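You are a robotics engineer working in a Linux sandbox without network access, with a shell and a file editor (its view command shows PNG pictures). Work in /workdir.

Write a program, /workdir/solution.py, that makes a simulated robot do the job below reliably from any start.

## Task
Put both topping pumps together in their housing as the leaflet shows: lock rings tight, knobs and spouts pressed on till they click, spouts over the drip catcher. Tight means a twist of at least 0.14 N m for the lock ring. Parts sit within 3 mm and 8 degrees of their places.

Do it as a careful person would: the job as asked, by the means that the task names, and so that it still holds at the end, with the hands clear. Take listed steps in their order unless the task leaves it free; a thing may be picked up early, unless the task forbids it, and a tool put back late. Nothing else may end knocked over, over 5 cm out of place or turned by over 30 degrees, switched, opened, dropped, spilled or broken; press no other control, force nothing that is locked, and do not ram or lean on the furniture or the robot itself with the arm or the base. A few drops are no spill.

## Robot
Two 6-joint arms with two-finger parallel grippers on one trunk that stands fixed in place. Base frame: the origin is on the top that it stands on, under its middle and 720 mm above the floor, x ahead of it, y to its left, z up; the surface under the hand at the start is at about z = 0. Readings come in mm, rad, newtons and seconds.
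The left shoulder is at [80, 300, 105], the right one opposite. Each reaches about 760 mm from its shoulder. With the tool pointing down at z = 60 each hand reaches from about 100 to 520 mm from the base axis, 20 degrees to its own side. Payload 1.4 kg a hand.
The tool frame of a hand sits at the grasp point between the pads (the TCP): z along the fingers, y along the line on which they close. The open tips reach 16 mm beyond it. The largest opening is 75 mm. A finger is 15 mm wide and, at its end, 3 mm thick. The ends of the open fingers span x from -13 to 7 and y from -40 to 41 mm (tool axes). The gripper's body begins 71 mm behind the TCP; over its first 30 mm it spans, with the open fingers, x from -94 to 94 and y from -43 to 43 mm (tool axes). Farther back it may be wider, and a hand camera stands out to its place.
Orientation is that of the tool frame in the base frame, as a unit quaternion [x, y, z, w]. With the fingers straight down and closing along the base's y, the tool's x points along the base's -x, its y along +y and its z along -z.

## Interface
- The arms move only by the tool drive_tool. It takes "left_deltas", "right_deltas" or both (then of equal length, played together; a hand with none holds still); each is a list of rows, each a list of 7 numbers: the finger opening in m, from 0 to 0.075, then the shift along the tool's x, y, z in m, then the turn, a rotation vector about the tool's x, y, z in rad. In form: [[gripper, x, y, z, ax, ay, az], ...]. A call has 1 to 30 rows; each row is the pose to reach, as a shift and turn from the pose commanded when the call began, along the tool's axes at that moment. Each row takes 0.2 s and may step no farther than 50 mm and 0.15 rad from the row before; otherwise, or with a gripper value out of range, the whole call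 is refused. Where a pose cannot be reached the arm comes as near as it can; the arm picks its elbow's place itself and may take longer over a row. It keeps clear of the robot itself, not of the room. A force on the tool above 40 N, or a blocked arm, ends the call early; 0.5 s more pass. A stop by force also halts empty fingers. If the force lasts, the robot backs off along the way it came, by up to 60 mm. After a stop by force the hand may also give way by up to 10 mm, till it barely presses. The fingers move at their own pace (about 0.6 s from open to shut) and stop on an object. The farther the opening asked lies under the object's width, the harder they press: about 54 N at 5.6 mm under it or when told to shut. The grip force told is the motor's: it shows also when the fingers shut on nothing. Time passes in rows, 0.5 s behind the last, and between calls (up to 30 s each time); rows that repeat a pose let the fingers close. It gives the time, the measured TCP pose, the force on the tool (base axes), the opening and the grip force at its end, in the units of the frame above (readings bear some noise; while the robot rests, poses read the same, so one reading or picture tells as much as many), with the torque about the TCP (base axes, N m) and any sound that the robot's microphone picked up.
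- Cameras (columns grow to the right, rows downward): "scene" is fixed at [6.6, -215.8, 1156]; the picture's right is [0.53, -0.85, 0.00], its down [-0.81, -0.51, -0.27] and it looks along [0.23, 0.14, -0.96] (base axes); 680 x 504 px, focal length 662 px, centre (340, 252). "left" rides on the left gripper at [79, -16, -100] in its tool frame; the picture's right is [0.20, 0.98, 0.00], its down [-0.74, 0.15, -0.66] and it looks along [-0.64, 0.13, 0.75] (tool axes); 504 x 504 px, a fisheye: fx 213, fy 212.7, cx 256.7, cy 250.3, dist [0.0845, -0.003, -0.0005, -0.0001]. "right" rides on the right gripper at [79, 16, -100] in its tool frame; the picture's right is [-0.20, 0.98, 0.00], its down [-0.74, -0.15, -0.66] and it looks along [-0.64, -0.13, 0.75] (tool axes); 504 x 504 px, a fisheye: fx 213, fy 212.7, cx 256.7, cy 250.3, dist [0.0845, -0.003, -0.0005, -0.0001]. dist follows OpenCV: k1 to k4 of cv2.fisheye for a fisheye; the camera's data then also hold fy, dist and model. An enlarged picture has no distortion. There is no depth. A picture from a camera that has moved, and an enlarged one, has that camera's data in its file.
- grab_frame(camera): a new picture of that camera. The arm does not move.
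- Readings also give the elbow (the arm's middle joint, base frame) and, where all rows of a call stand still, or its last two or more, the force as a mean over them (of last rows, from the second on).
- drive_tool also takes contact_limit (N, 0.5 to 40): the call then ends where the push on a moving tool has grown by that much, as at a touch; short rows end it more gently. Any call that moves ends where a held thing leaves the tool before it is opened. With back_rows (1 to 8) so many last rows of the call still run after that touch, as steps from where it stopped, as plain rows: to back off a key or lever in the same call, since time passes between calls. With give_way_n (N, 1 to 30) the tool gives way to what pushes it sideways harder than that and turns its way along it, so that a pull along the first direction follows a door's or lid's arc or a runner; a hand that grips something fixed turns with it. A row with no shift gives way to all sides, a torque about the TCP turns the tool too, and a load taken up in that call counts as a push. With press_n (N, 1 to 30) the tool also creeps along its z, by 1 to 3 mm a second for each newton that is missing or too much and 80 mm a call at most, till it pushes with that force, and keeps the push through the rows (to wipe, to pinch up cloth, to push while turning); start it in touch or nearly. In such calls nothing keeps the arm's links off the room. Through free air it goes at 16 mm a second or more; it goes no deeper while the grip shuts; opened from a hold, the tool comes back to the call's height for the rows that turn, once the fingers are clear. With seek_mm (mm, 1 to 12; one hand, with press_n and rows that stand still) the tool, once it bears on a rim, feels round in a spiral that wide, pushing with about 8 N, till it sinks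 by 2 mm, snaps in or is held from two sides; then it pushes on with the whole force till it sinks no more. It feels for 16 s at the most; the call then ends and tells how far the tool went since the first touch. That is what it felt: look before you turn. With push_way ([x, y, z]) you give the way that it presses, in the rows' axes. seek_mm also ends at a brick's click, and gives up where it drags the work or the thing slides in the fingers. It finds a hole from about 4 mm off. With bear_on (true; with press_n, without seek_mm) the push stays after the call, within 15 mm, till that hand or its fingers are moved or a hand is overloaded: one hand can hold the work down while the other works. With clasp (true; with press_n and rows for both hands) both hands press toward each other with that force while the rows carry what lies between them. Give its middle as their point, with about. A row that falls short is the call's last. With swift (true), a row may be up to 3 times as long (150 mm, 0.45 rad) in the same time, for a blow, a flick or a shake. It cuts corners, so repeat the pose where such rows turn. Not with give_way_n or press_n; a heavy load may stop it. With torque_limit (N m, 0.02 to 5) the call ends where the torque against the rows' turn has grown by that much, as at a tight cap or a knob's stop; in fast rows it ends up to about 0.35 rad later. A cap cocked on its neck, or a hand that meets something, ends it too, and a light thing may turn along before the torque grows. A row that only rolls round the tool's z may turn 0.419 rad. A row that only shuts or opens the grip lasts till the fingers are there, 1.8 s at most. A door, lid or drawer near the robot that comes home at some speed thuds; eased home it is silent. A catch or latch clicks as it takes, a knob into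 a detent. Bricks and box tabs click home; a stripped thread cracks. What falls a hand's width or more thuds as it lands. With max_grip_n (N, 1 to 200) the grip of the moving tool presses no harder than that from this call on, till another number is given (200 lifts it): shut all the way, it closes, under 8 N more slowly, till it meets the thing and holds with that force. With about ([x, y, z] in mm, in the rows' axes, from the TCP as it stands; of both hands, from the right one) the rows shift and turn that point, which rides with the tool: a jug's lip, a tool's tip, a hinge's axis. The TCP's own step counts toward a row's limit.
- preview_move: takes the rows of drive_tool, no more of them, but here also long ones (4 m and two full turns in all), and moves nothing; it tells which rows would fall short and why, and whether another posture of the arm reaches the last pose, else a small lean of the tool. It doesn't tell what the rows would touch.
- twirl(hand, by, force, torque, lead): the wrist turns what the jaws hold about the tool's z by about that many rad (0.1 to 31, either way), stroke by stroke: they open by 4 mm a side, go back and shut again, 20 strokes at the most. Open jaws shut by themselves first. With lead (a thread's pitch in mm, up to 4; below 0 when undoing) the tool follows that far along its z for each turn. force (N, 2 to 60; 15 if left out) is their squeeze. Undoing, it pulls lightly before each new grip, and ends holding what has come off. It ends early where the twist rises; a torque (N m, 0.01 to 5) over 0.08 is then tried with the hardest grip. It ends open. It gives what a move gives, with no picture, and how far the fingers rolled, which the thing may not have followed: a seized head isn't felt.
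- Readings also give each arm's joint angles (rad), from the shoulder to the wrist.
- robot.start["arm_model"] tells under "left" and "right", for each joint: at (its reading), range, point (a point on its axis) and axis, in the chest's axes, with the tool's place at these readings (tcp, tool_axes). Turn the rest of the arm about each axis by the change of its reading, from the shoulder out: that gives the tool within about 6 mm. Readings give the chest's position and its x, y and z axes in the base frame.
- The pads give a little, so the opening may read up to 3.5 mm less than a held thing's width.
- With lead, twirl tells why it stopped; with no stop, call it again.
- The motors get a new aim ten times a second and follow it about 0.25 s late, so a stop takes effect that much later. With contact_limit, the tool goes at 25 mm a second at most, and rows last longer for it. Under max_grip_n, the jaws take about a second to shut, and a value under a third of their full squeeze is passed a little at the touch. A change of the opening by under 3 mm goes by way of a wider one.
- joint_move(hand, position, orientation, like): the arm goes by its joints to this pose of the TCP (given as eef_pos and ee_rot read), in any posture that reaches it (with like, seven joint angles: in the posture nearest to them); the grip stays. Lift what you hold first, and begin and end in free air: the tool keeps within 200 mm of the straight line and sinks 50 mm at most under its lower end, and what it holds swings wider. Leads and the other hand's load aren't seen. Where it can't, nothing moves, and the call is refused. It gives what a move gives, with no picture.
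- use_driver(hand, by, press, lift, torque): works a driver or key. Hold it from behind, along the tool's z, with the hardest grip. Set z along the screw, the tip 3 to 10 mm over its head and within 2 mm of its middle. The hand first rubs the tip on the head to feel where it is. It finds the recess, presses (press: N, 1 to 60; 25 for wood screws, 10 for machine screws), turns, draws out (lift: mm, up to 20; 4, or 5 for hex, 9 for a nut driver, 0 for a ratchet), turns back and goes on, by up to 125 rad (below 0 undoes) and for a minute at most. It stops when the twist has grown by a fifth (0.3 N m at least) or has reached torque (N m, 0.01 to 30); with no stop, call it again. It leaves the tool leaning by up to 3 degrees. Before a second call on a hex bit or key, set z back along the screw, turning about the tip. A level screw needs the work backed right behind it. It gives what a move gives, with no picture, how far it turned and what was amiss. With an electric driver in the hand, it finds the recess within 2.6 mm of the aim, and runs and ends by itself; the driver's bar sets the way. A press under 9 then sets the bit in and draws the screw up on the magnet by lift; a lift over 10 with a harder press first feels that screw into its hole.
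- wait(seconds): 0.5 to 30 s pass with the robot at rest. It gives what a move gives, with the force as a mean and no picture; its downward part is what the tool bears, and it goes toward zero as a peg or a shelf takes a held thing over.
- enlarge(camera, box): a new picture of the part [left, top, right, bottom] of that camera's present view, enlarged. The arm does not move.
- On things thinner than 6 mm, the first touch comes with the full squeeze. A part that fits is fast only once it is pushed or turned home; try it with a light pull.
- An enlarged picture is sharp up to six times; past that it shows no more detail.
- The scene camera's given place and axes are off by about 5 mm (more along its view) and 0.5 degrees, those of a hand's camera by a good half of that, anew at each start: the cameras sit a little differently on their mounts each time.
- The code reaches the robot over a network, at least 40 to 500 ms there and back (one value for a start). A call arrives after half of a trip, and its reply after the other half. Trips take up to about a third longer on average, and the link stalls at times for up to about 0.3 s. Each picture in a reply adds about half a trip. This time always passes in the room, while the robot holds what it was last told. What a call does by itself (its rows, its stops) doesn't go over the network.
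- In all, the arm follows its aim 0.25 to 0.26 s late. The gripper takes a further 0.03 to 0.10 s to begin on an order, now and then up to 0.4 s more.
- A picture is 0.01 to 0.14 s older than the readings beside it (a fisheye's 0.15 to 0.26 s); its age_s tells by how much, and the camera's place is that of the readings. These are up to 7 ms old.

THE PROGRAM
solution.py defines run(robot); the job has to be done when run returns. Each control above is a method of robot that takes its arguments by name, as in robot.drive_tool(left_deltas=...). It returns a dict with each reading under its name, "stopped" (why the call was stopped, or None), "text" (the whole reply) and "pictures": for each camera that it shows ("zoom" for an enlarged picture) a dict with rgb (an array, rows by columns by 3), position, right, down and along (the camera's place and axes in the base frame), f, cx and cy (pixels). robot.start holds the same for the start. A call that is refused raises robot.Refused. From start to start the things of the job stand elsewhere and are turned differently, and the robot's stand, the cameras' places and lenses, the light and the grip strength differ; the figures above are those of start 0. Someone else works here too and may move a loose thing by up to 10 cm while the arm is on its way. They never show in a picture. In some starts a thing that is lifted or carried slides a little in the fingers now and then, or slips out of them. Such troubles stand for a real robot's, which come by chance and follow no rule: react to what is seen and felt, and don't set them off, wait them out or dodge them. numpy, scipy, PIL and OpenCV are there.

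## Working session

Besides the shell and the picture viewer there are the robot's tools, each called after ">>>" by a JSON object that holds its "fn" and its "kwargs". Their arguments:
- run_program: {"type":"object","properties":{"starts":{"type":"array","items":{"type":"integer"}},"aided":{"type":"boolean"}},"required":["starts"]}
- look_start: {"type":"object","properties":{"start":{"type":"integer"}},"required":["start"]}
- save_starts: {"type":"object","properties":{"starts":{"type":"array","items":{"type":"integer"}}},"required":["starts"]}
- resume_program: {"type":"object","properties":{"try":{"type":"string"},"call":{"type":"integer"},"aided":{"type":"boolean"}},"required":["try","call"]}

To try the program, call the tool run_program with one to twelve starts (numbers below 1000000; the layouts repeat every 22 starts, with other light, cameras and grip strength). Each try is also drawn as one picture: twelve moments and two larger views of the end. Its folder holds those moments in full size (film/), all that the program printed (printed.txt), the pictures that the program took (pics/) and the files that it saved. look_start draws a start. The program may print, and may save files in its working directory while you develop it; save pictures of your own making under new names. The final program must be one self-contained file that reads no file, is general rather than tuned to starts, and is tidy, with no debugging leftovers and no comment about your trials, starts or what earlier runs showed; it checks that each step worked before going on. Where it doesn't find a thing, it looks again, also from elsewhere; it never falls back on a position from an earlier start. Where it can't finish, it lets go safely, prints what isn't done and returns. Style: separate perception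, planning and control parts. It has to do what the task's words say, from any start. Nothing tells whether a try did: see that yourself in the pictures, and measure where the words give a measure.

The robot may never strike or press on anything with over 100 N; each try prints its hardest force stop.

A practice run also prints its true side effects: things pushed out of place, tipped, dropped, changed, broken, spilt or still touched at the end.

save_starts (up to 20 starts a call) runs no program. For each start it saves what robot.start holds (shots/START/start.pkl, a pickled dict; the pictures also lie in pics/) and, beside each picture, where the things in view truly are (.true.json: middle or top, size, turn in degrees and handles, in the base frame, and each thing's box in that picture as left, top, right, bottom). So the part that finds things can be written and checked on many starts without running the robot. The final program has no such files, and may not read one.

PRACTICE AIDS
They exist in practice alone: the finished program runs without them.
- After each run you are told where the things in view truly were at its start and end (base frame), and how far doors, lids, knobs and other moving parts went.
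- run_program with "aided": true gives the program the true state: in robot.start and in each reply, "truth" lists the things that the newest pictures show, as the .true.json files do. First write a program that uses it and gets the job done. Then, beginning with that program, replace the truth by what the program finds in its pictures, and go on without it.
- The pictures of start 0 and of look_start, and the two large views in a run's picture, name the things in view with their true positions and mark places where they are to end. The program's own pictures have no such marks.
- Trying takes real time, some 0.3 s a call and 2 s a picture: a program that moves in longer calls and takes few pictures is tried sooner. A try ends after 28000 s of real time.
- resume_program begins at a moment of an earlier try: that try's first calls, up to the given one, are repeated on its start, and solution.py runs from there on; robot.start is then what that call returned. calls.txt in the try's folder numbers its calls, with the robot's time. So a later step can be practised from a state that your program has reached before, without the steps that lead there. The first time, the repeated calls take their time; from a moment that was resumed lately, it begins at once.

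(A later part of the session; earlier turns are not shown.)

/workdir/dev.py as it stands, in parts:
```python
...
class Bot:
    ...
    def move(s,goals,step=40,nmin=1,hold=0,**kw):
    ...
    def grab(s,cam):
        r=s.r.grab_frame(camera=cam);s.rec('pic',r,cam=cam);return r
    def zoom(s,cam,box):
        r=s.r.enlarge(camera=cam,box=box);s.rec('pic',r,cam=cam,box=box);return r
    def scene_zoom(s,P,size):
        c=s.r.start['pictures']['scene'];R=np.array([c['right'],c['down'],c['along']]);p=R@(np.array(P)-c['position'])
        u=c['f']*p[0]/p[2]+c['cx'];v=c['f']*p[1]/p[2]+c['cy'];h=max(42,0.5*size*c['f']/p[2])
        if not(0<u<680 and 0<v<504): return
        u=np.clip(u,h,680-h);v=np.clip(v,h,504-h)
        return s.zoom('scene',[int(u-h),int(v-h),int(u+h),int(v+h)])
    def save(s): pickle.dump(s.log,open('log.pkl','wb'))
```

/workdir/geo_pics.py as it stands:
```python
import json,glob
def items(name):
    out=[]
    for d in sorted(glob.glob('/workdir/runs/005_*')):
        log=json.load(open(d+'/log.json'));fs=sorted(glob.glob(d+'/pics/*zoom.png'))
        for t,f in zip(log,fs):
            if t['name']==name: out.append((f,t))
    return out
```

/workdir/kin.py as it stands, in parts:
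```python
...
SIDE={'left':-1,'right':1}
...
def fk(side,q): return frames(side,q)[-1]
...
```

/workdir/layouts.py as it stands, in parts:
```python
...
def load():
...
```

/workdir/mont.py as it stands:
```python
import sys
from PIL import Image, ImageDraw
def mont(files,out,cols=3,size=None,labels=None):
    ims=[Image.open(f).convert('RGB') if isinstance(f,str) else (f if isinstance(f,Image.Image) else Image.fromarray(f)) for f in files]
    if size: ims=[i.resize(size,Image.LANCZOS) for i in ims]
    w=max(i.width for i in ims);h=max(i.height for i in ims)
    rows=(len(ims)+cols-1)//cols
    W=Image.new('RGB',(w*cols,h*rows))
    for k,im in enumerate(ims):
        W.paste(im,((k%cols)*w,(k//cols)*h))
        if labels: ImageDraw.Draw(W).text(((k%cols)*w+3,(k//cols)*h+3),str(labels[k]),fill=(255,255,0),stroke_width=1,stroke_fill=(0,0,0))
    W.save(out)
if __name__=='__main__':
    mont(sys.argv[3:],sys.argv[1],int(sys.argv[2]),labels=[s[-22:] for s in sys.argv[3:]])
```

View /tmp/m.png

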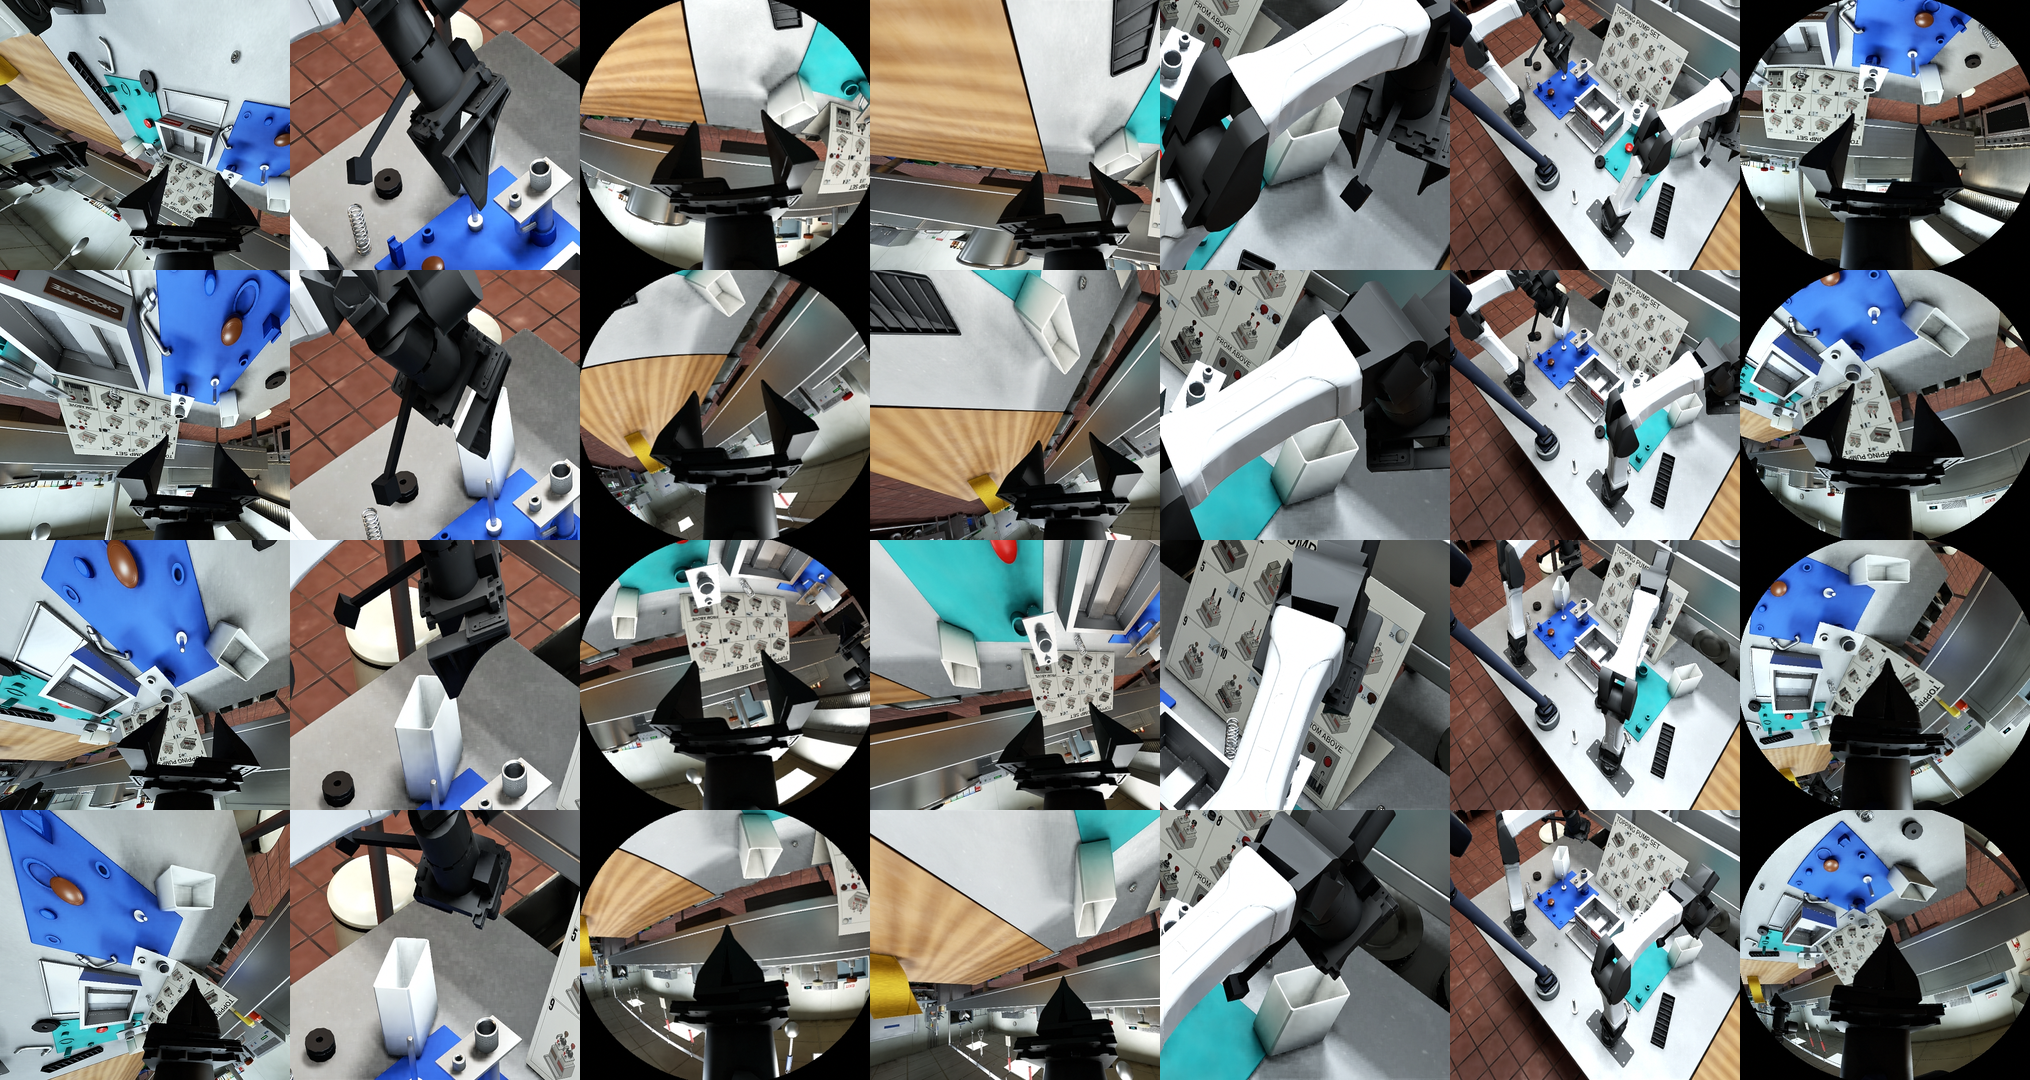

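View /tmp/m.png

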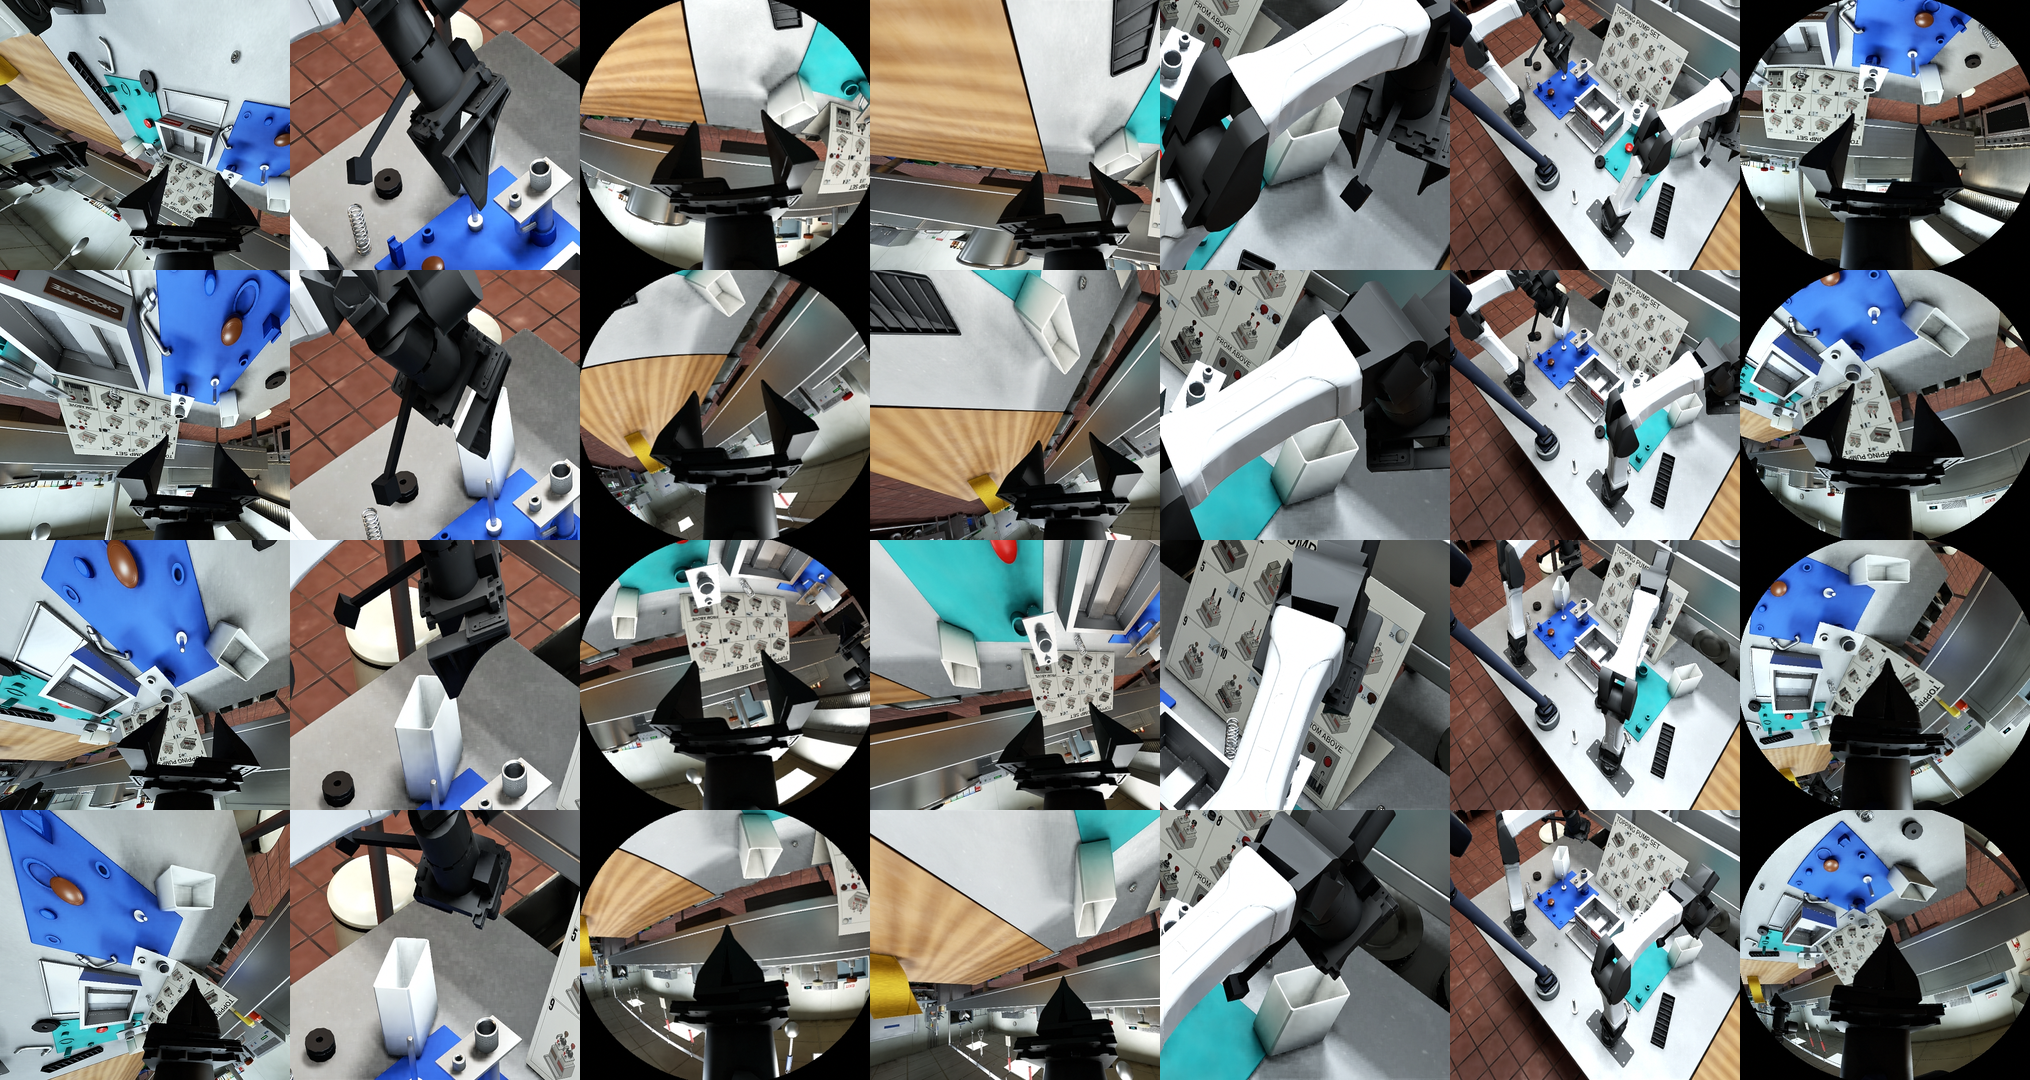

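```bash
cd /workdir; rm /tmp/m.png; . ./glenv.sh; python3 -c "
import mujoco
c=mujoco.GLContext(64,64);c.make_current()
from OpenGL import GL
print(GL.glGetString(GL.GL_VERSION),GL.glGetString(GL.GL_RENDERER))
" 2>/dev/null
python3 -c "
from geo_pics import *;from mont import mont;from rect import *
A={f[22:-9]:(f,t) for n in ['pump body','spout','plunger','pump knob','lock ring','return spring','pump housing','pump jar','drip catcher'] for f,t in items(n)}
ims=[];lab=[]
for k,h in [('t12/pics/008',75),('t18/pics/009',75),('t38/pics/004',75),('t29/pics/015',60),('t12/pics/011',50),('t12/pics/012',50),('t12/pics/017',30),('t29/pics/014',30),('t30/pics/016',30)]:
    f,t=A[k];im,el=rect(loadcam(f),t['centre'],h);ims.append(im);lab.append(f'{300/h}px/mm el {el:.0f}')
mont(ims,'/tmp/m.png',3,labels=lab)
"
```

```text
b'4.6 (Compatibility Profile) Mesa 26.2.3' b'llvmpipe (LLVM 21.1.8, 256 bits)'
```

View /tmp/m.png

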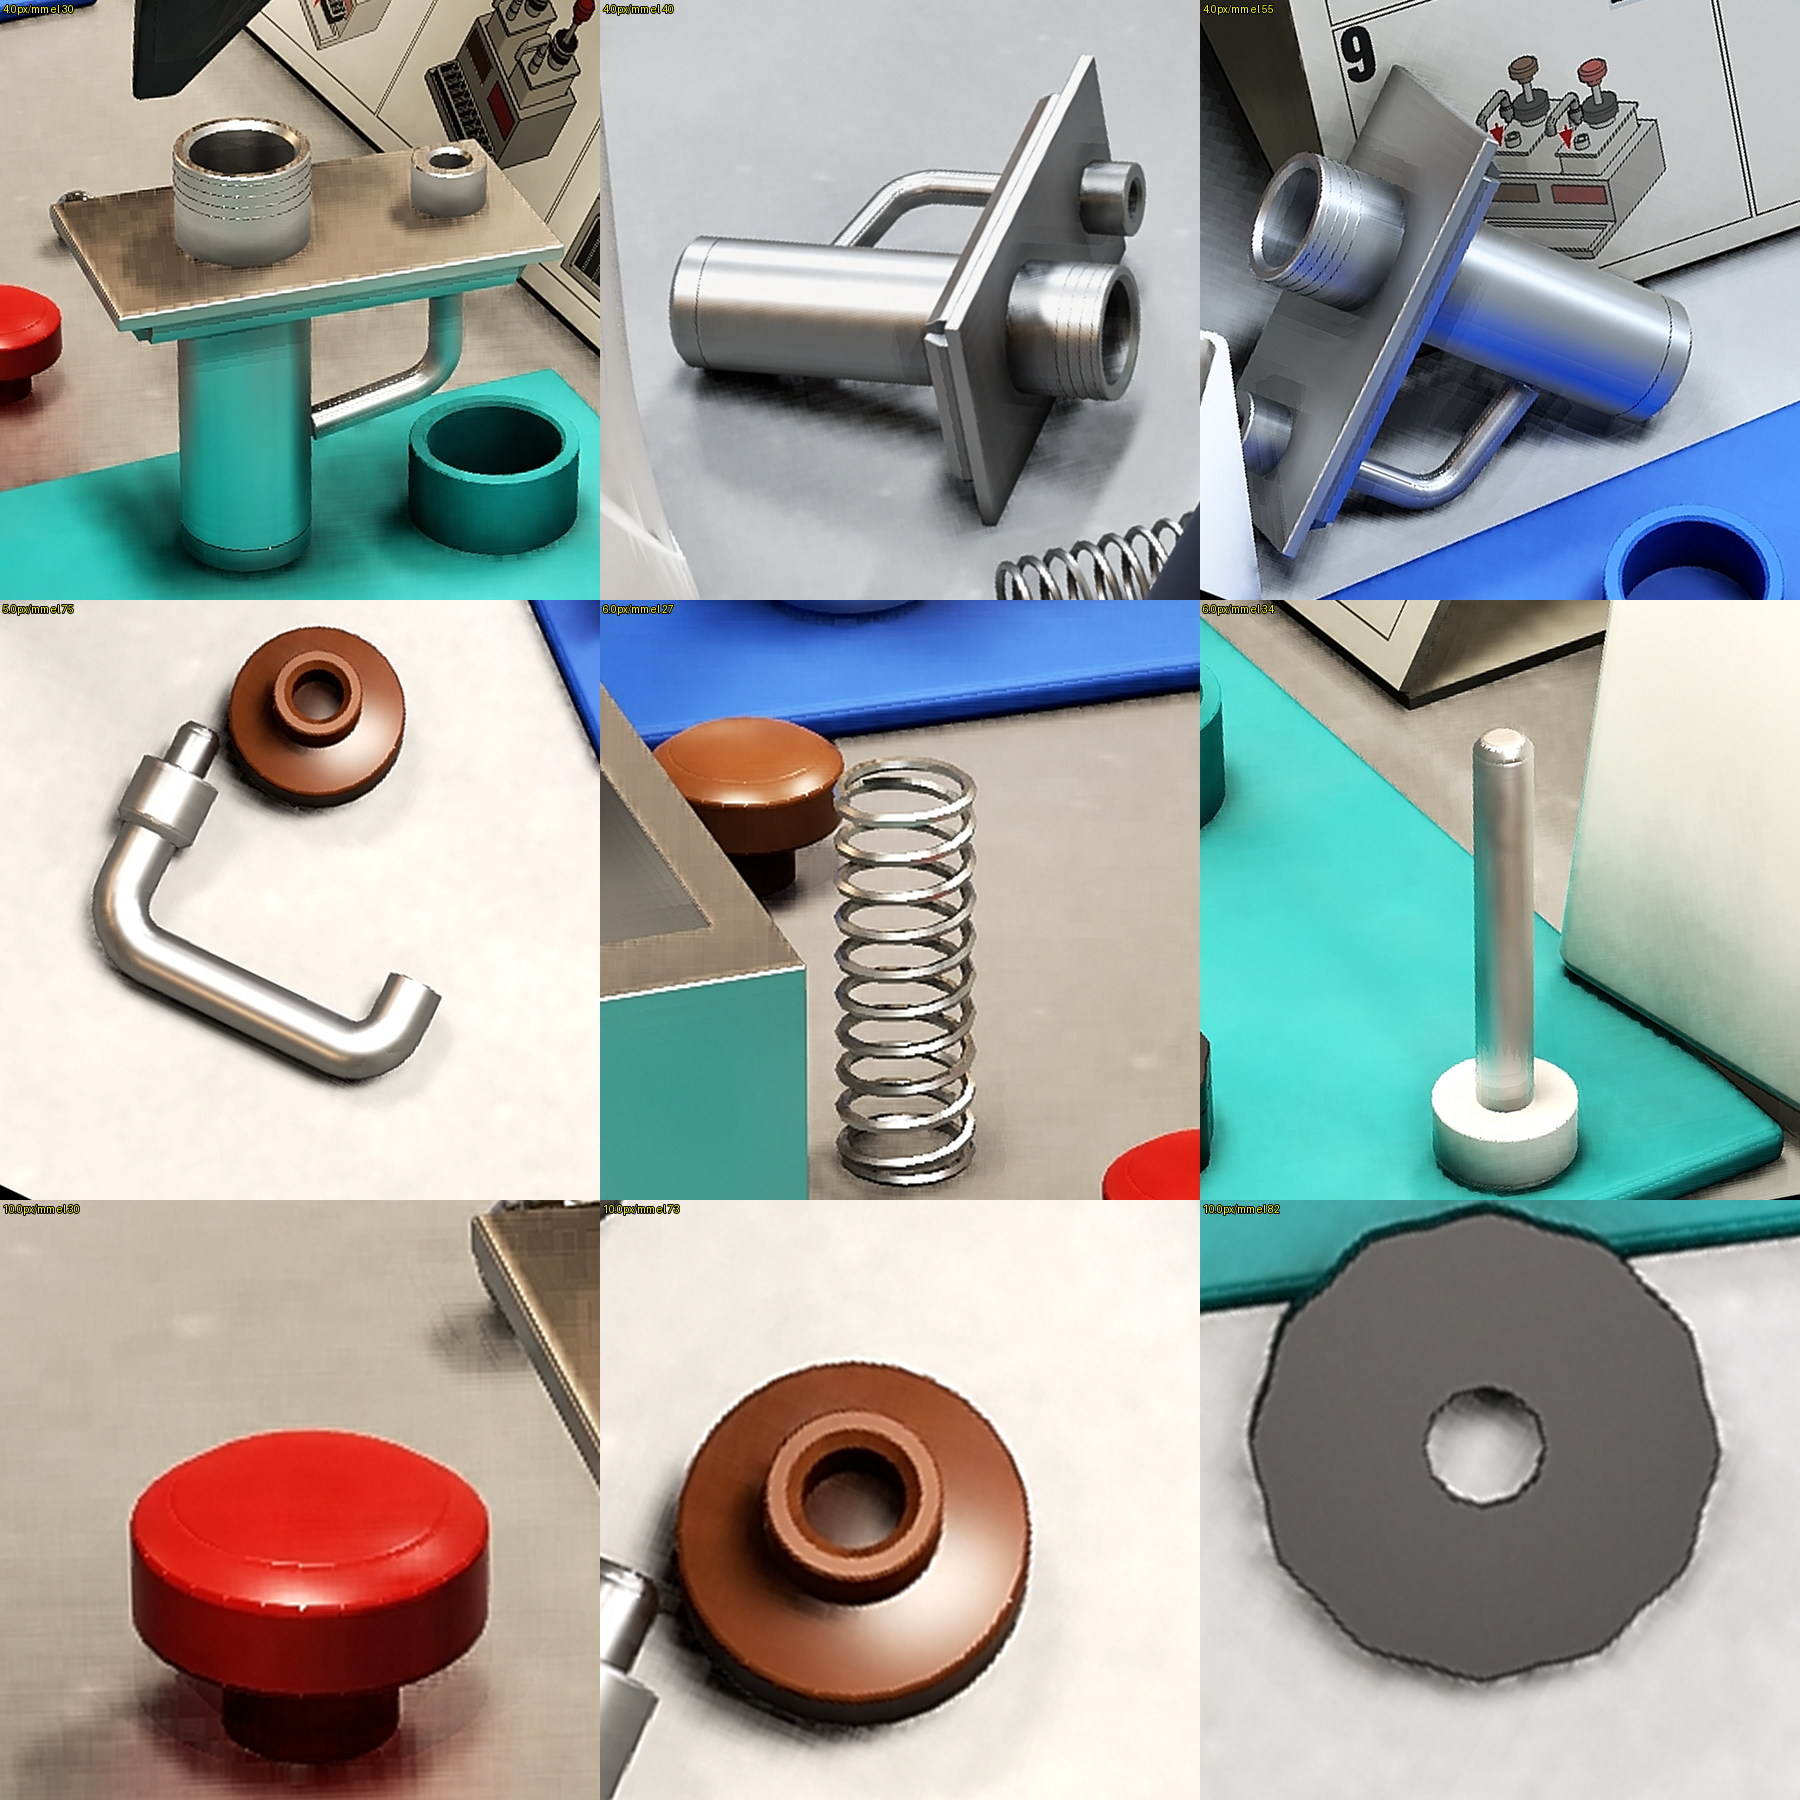

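```bash
cd /workdir; python3 -c "
import pickle,glob
for f in sorted(glob.glob('runs/006_*/log.pkl')):
    S=set()
    for e in pickle.load(open(f,'rb')):
        for t in e['r'].get('truth',[]):
            if t['name'] not in ['pump body','plunger','lock ring','return spring','pump housing','pump jar','drip catcher','valve ball']: S.add(str(list(t.values())))
    print(f,*sorted(S),sep='\n ')
"
cat >> rect.py <<'E'
def top(c,x0,x1,y0,y1,z,s):
    R=np.array([c['right'],c['down'],c['along']])
    xs=x1-(np.arange(int((x1-x0)*s))+.5)/s;ys=y1-(np.arange(int((y1-y0)*s))+.5)/s
    P=np.stack(np.broadcast_arrays(xs[:,None],ys[None,:],z),-1);X=(P-c['position'])@R.T
    return cv2.remap(c['rgb'],(c['f']*X[...,0]/X[...,2]+c['cx']-.5).astype('f4'),(c['f']*X[...,1]/X[...,2]+c['cy']-.5).astype('f4'),cv2.INTER_CUBIC)
E
cat > solution.py <<'E'
import sys; sys.path.insert(0,'/workdir')
from dev import *
def run(robot):
    b=Bot(robot)
    try:
        def Q(a,q): 
            s=SIDE[a];return np.array([s*q[0],q[1],q[2],q[3],s*q[4],s*q[5]])
        b.move({a:np.r_[b.q[a][0],0.1,1.1,1.45,0,b.q[a][5]] for a in SIDE})
        b.move({a:Q(a,[-1.5,0,1.0,1.45,0,0]) for a in SIDE})
        b.grab('scene')
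        for u in range(0,511,170):
            for v in range(0,379,126): b.zoom('scene',[u,v,u+170,v+126])
        cam=robot.start['pictures']['scene']['position'];a='left' if cam[1]>0 else 'right'
        for k,(q,w) in enumerate([([0,0,1.3,1.45,0,0],75),([0,0,1.3,1.45,0,1.57],75),([0,0,1.3,1.45,0,-1.57],75),([0,0,1.3,1.45,0,-1.57],0),([0,-.7,2.2,0,0,0],0),([0,-.7,2.2,0,0,.8],30),([0,-.7,2.2,0,0,-.8],75),([0,-.7,2.2,0,0,1.6],75),([0,-.7,2.2,0,0,-1.6],75),([0,-.5,1.8,0,.9,0],75)]):
            b.w[a]=w;b.move({a:Q(a,q)},hold=3);b.scene_zoom((fk(a,b.q[a])@[0,0,-60,1])[:3],230);b.scene_zoom((fk(a,b.q[a])@[0,0,-160,1])[:3],400)
            if k in(0,3,5):
                for c in SIDE: b.grab(c);b.zoom(c,[160,160,350,350])
    finally: b.save()
E
```

```text
runs/006_start0/log.pkl
 ['pump knob', [219.0, -164.0, 21.0], [36.0, 36.0, 26.0], 139.0, 0, [8.0, 34.0]]
 ['pump knob', [453.0, 70.0, 13.0], [36.0, 36.0, 26.0], -1.0, 0, [0.0, 26.0]]
 ['spout', [184.0, 233.0, 9.0], [17.0, 79.0, 55.0], 167.0, 78, [-9.0, 27.0]]
 ['spout', [453.0, -73.0, 8.0], [17.0, 79.0, 55.0], 6.0, 96, [-3.0, 19.0]]
runs/006_start12/log.pkl
 ['blue drying board', [338.0, 120.0, 23.0], [220.0, 280.0, 45.0], -90.0, 0, [0.0, 45.0]]
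 ['pump knob', [324.0, -40.0, 13.0], [36.0, 36.0, 26.0], -145.0, 0, [0.0, 26.0]]
 ['pump knob', [354.0, -214.0, 13.0], [36.0, 36.0, 26.0], -36.0, 0, [0.0, 26.0]]
 ['spout', [217.0, -308.0, 15.0], [17.0, 79.0, 55.0], 4.0, 89, [-2.0, 31.0]]
 ['spout', [431.0, 247.0, 13.0], [17.0, 79.0, 55.0], 118.0, 98, [-6.0, 32.0]]
 ['teal drying board', [350.0, -384.0, 23.0], [220.0, 280.0, 45.0], -92.0, 0, [0.0, 45.0]]
runs/006_start20/log.pkl
 ['pump knob', [253.0, 289.0, 21.0], [36.0, 36.0, 26.0], 21.0, 0, [8.0, 34.0]]
 ['pump knob', [323.0, -175.0, 21.0], [36.0, 36.0, 26.0], -25.0, 0, [8.0, 34.0]]
 ['spout', [155.0, -271.0, 8.0], [17.0, 79.0, 55.0], 61.0, 96, [-3.0, 19.0]]
 ['spout', [298.0, 161.0, 14.0], [17.0, 79.0, 55.0], -98.0, 98, [-6.0, 33.0]]
runs/006_start35/log.pkl
 ['blue drying board', [288.0, 170.0, 23.0], [220.0, 280.0, 45.0], -90.0, 0, [0.0, 45.0]]
 ['pump knob', [255.0, 400.0, 13.0], [36.0, 36.0, 26.0], 146.0, 0, [0.0, 26.0]]
 ['pump knob', [295.0, -466.0, 13.0], [36.0, 36.0, 26.0], 145.0, 0, [0.0, 26.0]]
 ['spout', [182.0, -336.0, 18.0], [17.0, 79.0, 55.0], -134.0, 86, [7.0, 28.0]]
 ['spout', [251.0, 307.0, 12.0], [17.0, 79.0, 55.0], 120.0, 98, [-5.0, 29.0]]
 ['teal drying board', [288.0, -320.0, 23.0], [220.0, 280.0, 45.0], -90.0, 0, [0.0, 45.0]]
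 ['topping pump leaflet', [569.0, -71.0, 133.0], [420.0, 193.0, 265.0], -89.0, 0, [0.0, 265.0]]
```

>>> {"fn": "run_program", "kwargs": {"starts": [3,12,9,23], "aided": true}}

```text
start 3: the program ran to its end; ended at 65 s after 61 calls; force stops 0; side effects: none; picture: runs/007_start3/film.png
truly, at the start (base frame, mm): pump housing middle [253.0, -175.0, 41.0], turned -90.0 degrees; drip catcher middle [185.0, -627.0, 10.0], turned -44.0 degrees; pump jar middle [316.0, 143.0, 58.0], turned 94.0 degrees; pump body middle [363.0, 22.0, 65.0], turned -90.0 degrees; valve ball middle [311.0, 241.0, 8.0], turned 100.0 degrees; return spring middle [115.0, -58.0, 35.0], turned 83.0 degrees; plunger middle [396.0, -157.0, 42.0], turned -41.0 degrees; pump jar middle [363.0, -472.0, 58.0], turned -90.0 degrees; pump body middle [363.0, -372.0, 65.0], turned -90.0 degrees; valve ball middle [375.0, -558.0, 8.0], turned 83.0 degrees; return spring middle [403.0, -619.0, 35.0], turned 121.0 degrees; plunger middle [250.0, -365.0, 50.0], turned -146.0 degrees; lock ring middle [403.0, -62.0, 13.0], turned -19.0 degrees; pump knob middle [213.0, -38.0, 21.0], turned 10.0 degrees; spout middle [161.0, 179.0, 11.0], turned -53.0 degrees; lock ring middle [-13.0, -153.0, 9.0], turned 86.0 degrees
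truly, at the end (base frame, mm): pump housing middle [253.0, -175.0, 41.0], turned -90.0 degrees; drip catcher middle [185.0, -627.0, 10.0], turned -44.0 degrees; pump jar middle [316.0, 143.0, 58.0], turned 94.0 degrees; pump body middle [363.0, 22.0, 65.0], turned -90.0 degrees; valve ball middle [311.0, 241.0, 8.0], turned 100.0 degrees; return spring middle [115.0, -58.0, 35.0], turned 83.0 degrees; plunger middle [396.0, -157.0, 42.0], turned -41.0 degrees; pump jar middle [363.0, -472.0, 58.0], turned -90.0 degrees; pump body middle [363.0, -372.0, 65.0], turned -90.0 degrees; valve ball middle [375.0, -558.0, 8.0], turned 83.0 degrees; return spring middle [403.0, -619.0, 35.0], turned 121.0 degrees; plunger middle [250.0, -365.0, 50.0], turned -146.0 degrees; lock ring middle [403.0, -62.0, 13.0], turned -19.0 degrees; pump knob middle [213.0, -38.0, 21.0], turned 10.0 degrees; spout middle [161.0, 179.0, 11.0], turned -53.0 degrees; lock ring middle [-13.0, -153.0, 9.0], turned 86.0 degrees

start 12: the program ran to its end; ended at 79 s after 61 calls; force stops 0; side effects: none; picture: runs/007_start12/film.png
truly, at the start (base frame, mm): pump housing middle [179.0, -133.0, 41.0], turned -88.0 degrees; drip catcher middle [269.0, -582.0, 10.0], turned 168.0 degrees; pump jar middle [361.0, 239.0, 57.0], turned -1.0 degrees; pump body middle [383.0, 76.0, 65.0], turned 145.0 degrees; valve ball middle [556.0, 227.0, 8.0], turned -48.0 degrees; plunger middle [142.0, 215.0, 9.0], turned 85.0 degrees; pump jar middle [523.0, -484.0, 54.0], turned -172.0 degrees; pump body middle [394.0, -328.0, 65.0], turned 83.0 degrees; valve ball middle [408.0, -142.0, 8.0], turned 86.0 degrees; return spring middle [322.0, -149.0, 35.0], turned -175.0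 degrees; plunger middle [441.0, -478.0, 50.0], turned -105.0 degrees; lock ring middle [120.0, 112.0, 9.0], turned -120.0 degrees; pump knob middle [324.0, -40.0, 13.0], turned -145.0 degrees; spout middle [431.0, 247.0, 13.0], turned 118.0 degrees; lock ring middle [382.0, -435.0, 17.0], turned -65.0 degrees; pump knob middle [354.0, -214.0, 13.0], turned -36.0 degrees
truly, at the end (base frame, mm): pump housing middle [179.0, -133.0, 41.0], turned -88.0 degrees; drip catcher middle [269.0, -582.0, 10.0], turned 168.0 degrees; pump jar middle [361.0, 239.0, 57.0], turned -1.0 degrees; pump body middle [383.0, 76.0, 65.0], turned 145.0 degrees; valve ball middle [556.0, 227.0, 8.0], turned -48.0 degrees; return spring middle [163.0, 150.0, 11.0], turned 90.0 degrees; plunger middle [142.0, 215.0, 9.0], turned 85.0 degrees; pump jar middle [523.0, -484.0, 54.0], turned -172.0 degrees; pump body middle [394.0, -328.0, 65.0], turned 83.0 degrees; return spring middle [322.0, -149.0, 35.0], turned -175.0 degrees; plunger middle [441.0, -478.0, 50.0], turned -105.0 degrees; lock ring middle [120.0, 112.0, 9.0], turned -120.0 degrees; pump knob middle [324.0, -40.0, 13.0], turned -145.0 degrees; lock ring middle [382.0, -435.0, 17.0], turned -65.0 degrees; pump knob middle [354.0, -214.0, 13.0], turned -36.0 degrees; spout middle [217.0, -308.0, 15.0], turned 4.0 degrees

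start 9: the program ran to its end; ended at 56 s after 49 calls; force stops 0; side effects: none; picture: runs/007_start9/film.png
truly, at the start (base frame, mm): pump housing middle [303.0, -225.0, 41.0], turned -90.0 degrees; drip catcher middle [278.0, -652.0, 10.0], turned -175.0 degrees; pump jar middle [413.0, 72.0, 58.0], turned -90.0 degrees; pump body middle [346.0, 190.0, 57.0], turned -81.0 degrees; valve ball middle [442.0, -130.0, 8.0], turned -124.0 degrees; return spring middle [243.0, 82.0, 43.0], turned 0.0 degrees; plunger middle [465.0, 204.0, 42.0], turned -16.0 degrees; pump jar middle [413.0, -522.0, 58.0], turned -90.0 degrees; pump body middle [373.0, -413.0, 65.0], turned 11.0 degrees; valve ball middle [158.0, -378.0, 8.0], turned 162.0 degrees; return spring middle [18.0, -465.0, 35.0], turned 177.0 degrees; plunger middle [485.0, -619.0, 42.0], turned 166.0 degrees; lock ring middle [384.0, -12.0, 17.0], turned 71.0 degrees; pump knob middle [532.0, 108.0, 13.0], turned 9.0 degrees; spout middle [133.0, -75.0, 8.0], turned 168.0 degrees; lock ring middle [59.0, -125.0, 9.0], turned -128.0 degrees
truly, at the end (base frame, mm): pump housing middle [303.0, -225.0, 41.0], turned -90.0 degrees; drip catcher middle [278.0, -652.0, 10.0], turned -175.0 degrees; pump jar middle [413.0, 72.0, 58.0], turned -90.0 degrees; pump body middle [346.0, 190.0, 57.0], turned -81.0 degrees; valve ball middle [442.0, -130.0, 8.0], turned -124.0 degrees; return spring middle [243.0, 82.0, 43.0], turned 0.0 degrees; plunger middle [465.0, 204.0, 42.0], turned -16.0 degrees; pump jar middle [413.0, -522.0, 58.0], turned -90.0 degrees; pump body middle [373.0, -413.0, 65.0], turned 11.0 degrees; valve ball middle [158.0, -378.0, 8.0], turned 162.0 degrees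; return spring middle [18.0, -465.0, 35.0], turned 177.0 degrees; plunger middle [485.0, -619.0, 42.0], turned 166.0 degrees; lock ring middle [384.0, -12.0, 17.0], turned 71.0 degrees; pump knob middle [532.0, 108.0, 13.0], turned 9.0 degrees; spout middle [133.0, -75.0, 8.0], turned 168.0 degrees; lock ring middle [59.0, -125.0, 9.0], turned -128.0 degrees

start 23: the program ran to its end; ended at 65 s after 61 calls; force stops 0; side effects: none; picture: runs/007_start23/film.png
truly, at the start (base frame, mm): pump housing middle [303.0, -125.0, 41.0], turned -90.0 degrees; drip catcher middle [468.0, -621.0, 10.0], turned -173.0 degrees; pump jar middle [470.0, 224.0, 58.0], turned -178.0 degrees; pump body middle [462.0, 37.0, 65.0], turned -178.0 degrees; return spring middle [88.0, -77.0, 35.0], turned 133.0 degrees; plunger middle [242.0, 108.0, 50.0], turned -53.0 degrees; pump jar middle [441.0, -456.0, 58.0], turned 70.0 degrees; pump body middle [408.0, -324.0, 64.0], turned -88.0 degrees; return spring middle [355.0, -540.0, 35.0], turned 62.0 degrees; plunger middle [70.0, -414.0, 42.0], turned -163.0 degrees; lock ring middle [140.0, 92.0, 9.0], turned 141.0 degrees; pump knob middle [317.0, 206.0, 22.0], turned 86.0 degrees; spout middle [302.0, 314.0, 8.0], turned 49.0 degrees; lock ring middle [179.0, -555.0, 9.0], turned -129.0 degrees; pump knob middle [42.0, -168.0, 13.0], turned -136.0 degrees; spout middle [138.0, -150.0, 8.0], turned 51.0 degrees
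truly, at the end (base frame, mm): pump housing middle [303.0, -125.0, 41.0], turned -90.0 degrees; drip catcher middle [468.0, -621.0, 10.0], turned -173.0 degrees; pump jar middle [470.0, 224.0, 58.0], turned -178.0 degrees; pump body middle [462.0, 37.0, 65.0], turned -178.0 degrees; return spring middle [88.0, -77.0, 35.0], turned 133.0 degrees; plunger middle [242.0, 108.0, 50.0], turned -53.0 degrees; pump jar middle [441.0, -456.0, 58.0], turned 70.0 degrees; pump body middle [406.0, -325.0, 64.0], turned -87.0 degrees; valve ball middle [132.0, -314.0, 8.0], turned 138.0 degrees; return spring middle [355.0, -540.0, 35.0], turned 62.0 degrees; plunger middle [70.0, -414.0, 42.0], turned -163.0 degrees; lock ring middle [140.0, 92.0, 9.0], turned 141.0 degrees; pump knob middle [317.0, 206.0, 22.0], turned 86.0 degrees; spout middle [302.0, 314.0, 8.0], turned 49.0 degrees; lock ring middle [179.0, -555.0, 9.0], turned -129.0 degrees; pump knob middle [42.0, -168.0, 13.0], turned -136.0 degrees
```

```bash
cd /workdir; cat >> rect.py <<'E'
import pickle
def pics(run):
    out=[]
    for e in pickle.load(open(f'/workdir/runs/{run}/log.pkl','rb')):
        if e['kind']=='pic':
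            c=dict(list(e['r']['pictures'].values())[0]);c['cam']=e['cam'];c['last']=e['last'];c['truth']=e['r'].get('truth');c['box']=e.get('box');out.append(c)
    return out
def gridded(im,x0,x1,y0,y1,s,step=50):
    im=im.copy()
    for x in range(int(np.ceil(x0/step))*step,x1,step):
        v=int((x1-x)*s);cv2.putText(im,str(x),(2,v-2),0,.4,(255,0,255))
        for y in range(int(np.ceil(y0/step))*step,y1,step):
            u=int((y1-y)*s);cv2.drawMarker(im,(u,v),(255,0,255),0,5);cv2.putText(im,str(y),(u,10),0,.4,(255,0,255))
    return im
E
python3 -c "
from rect import *
P=pics('007_start3')[1:17]
B=(-150,750,-800,450)
im=0
for c in P:
    t=top(c,*B,8,1.6);im=np.maximum(im,t)
Image.fromarray(gridded(im.astype('u1'),*B,1.6)).save('/tmp/m.png')
from mont import mont
P=pics('007_start12')[17:]
mont([c['rgb'][:,88:592] if c['cam']=='scene' else c['rgb'] for c in P if c['cam']!='left'][:25],'/tmp/s.png',5,(400,400))
"
```

```text
(no output)
```

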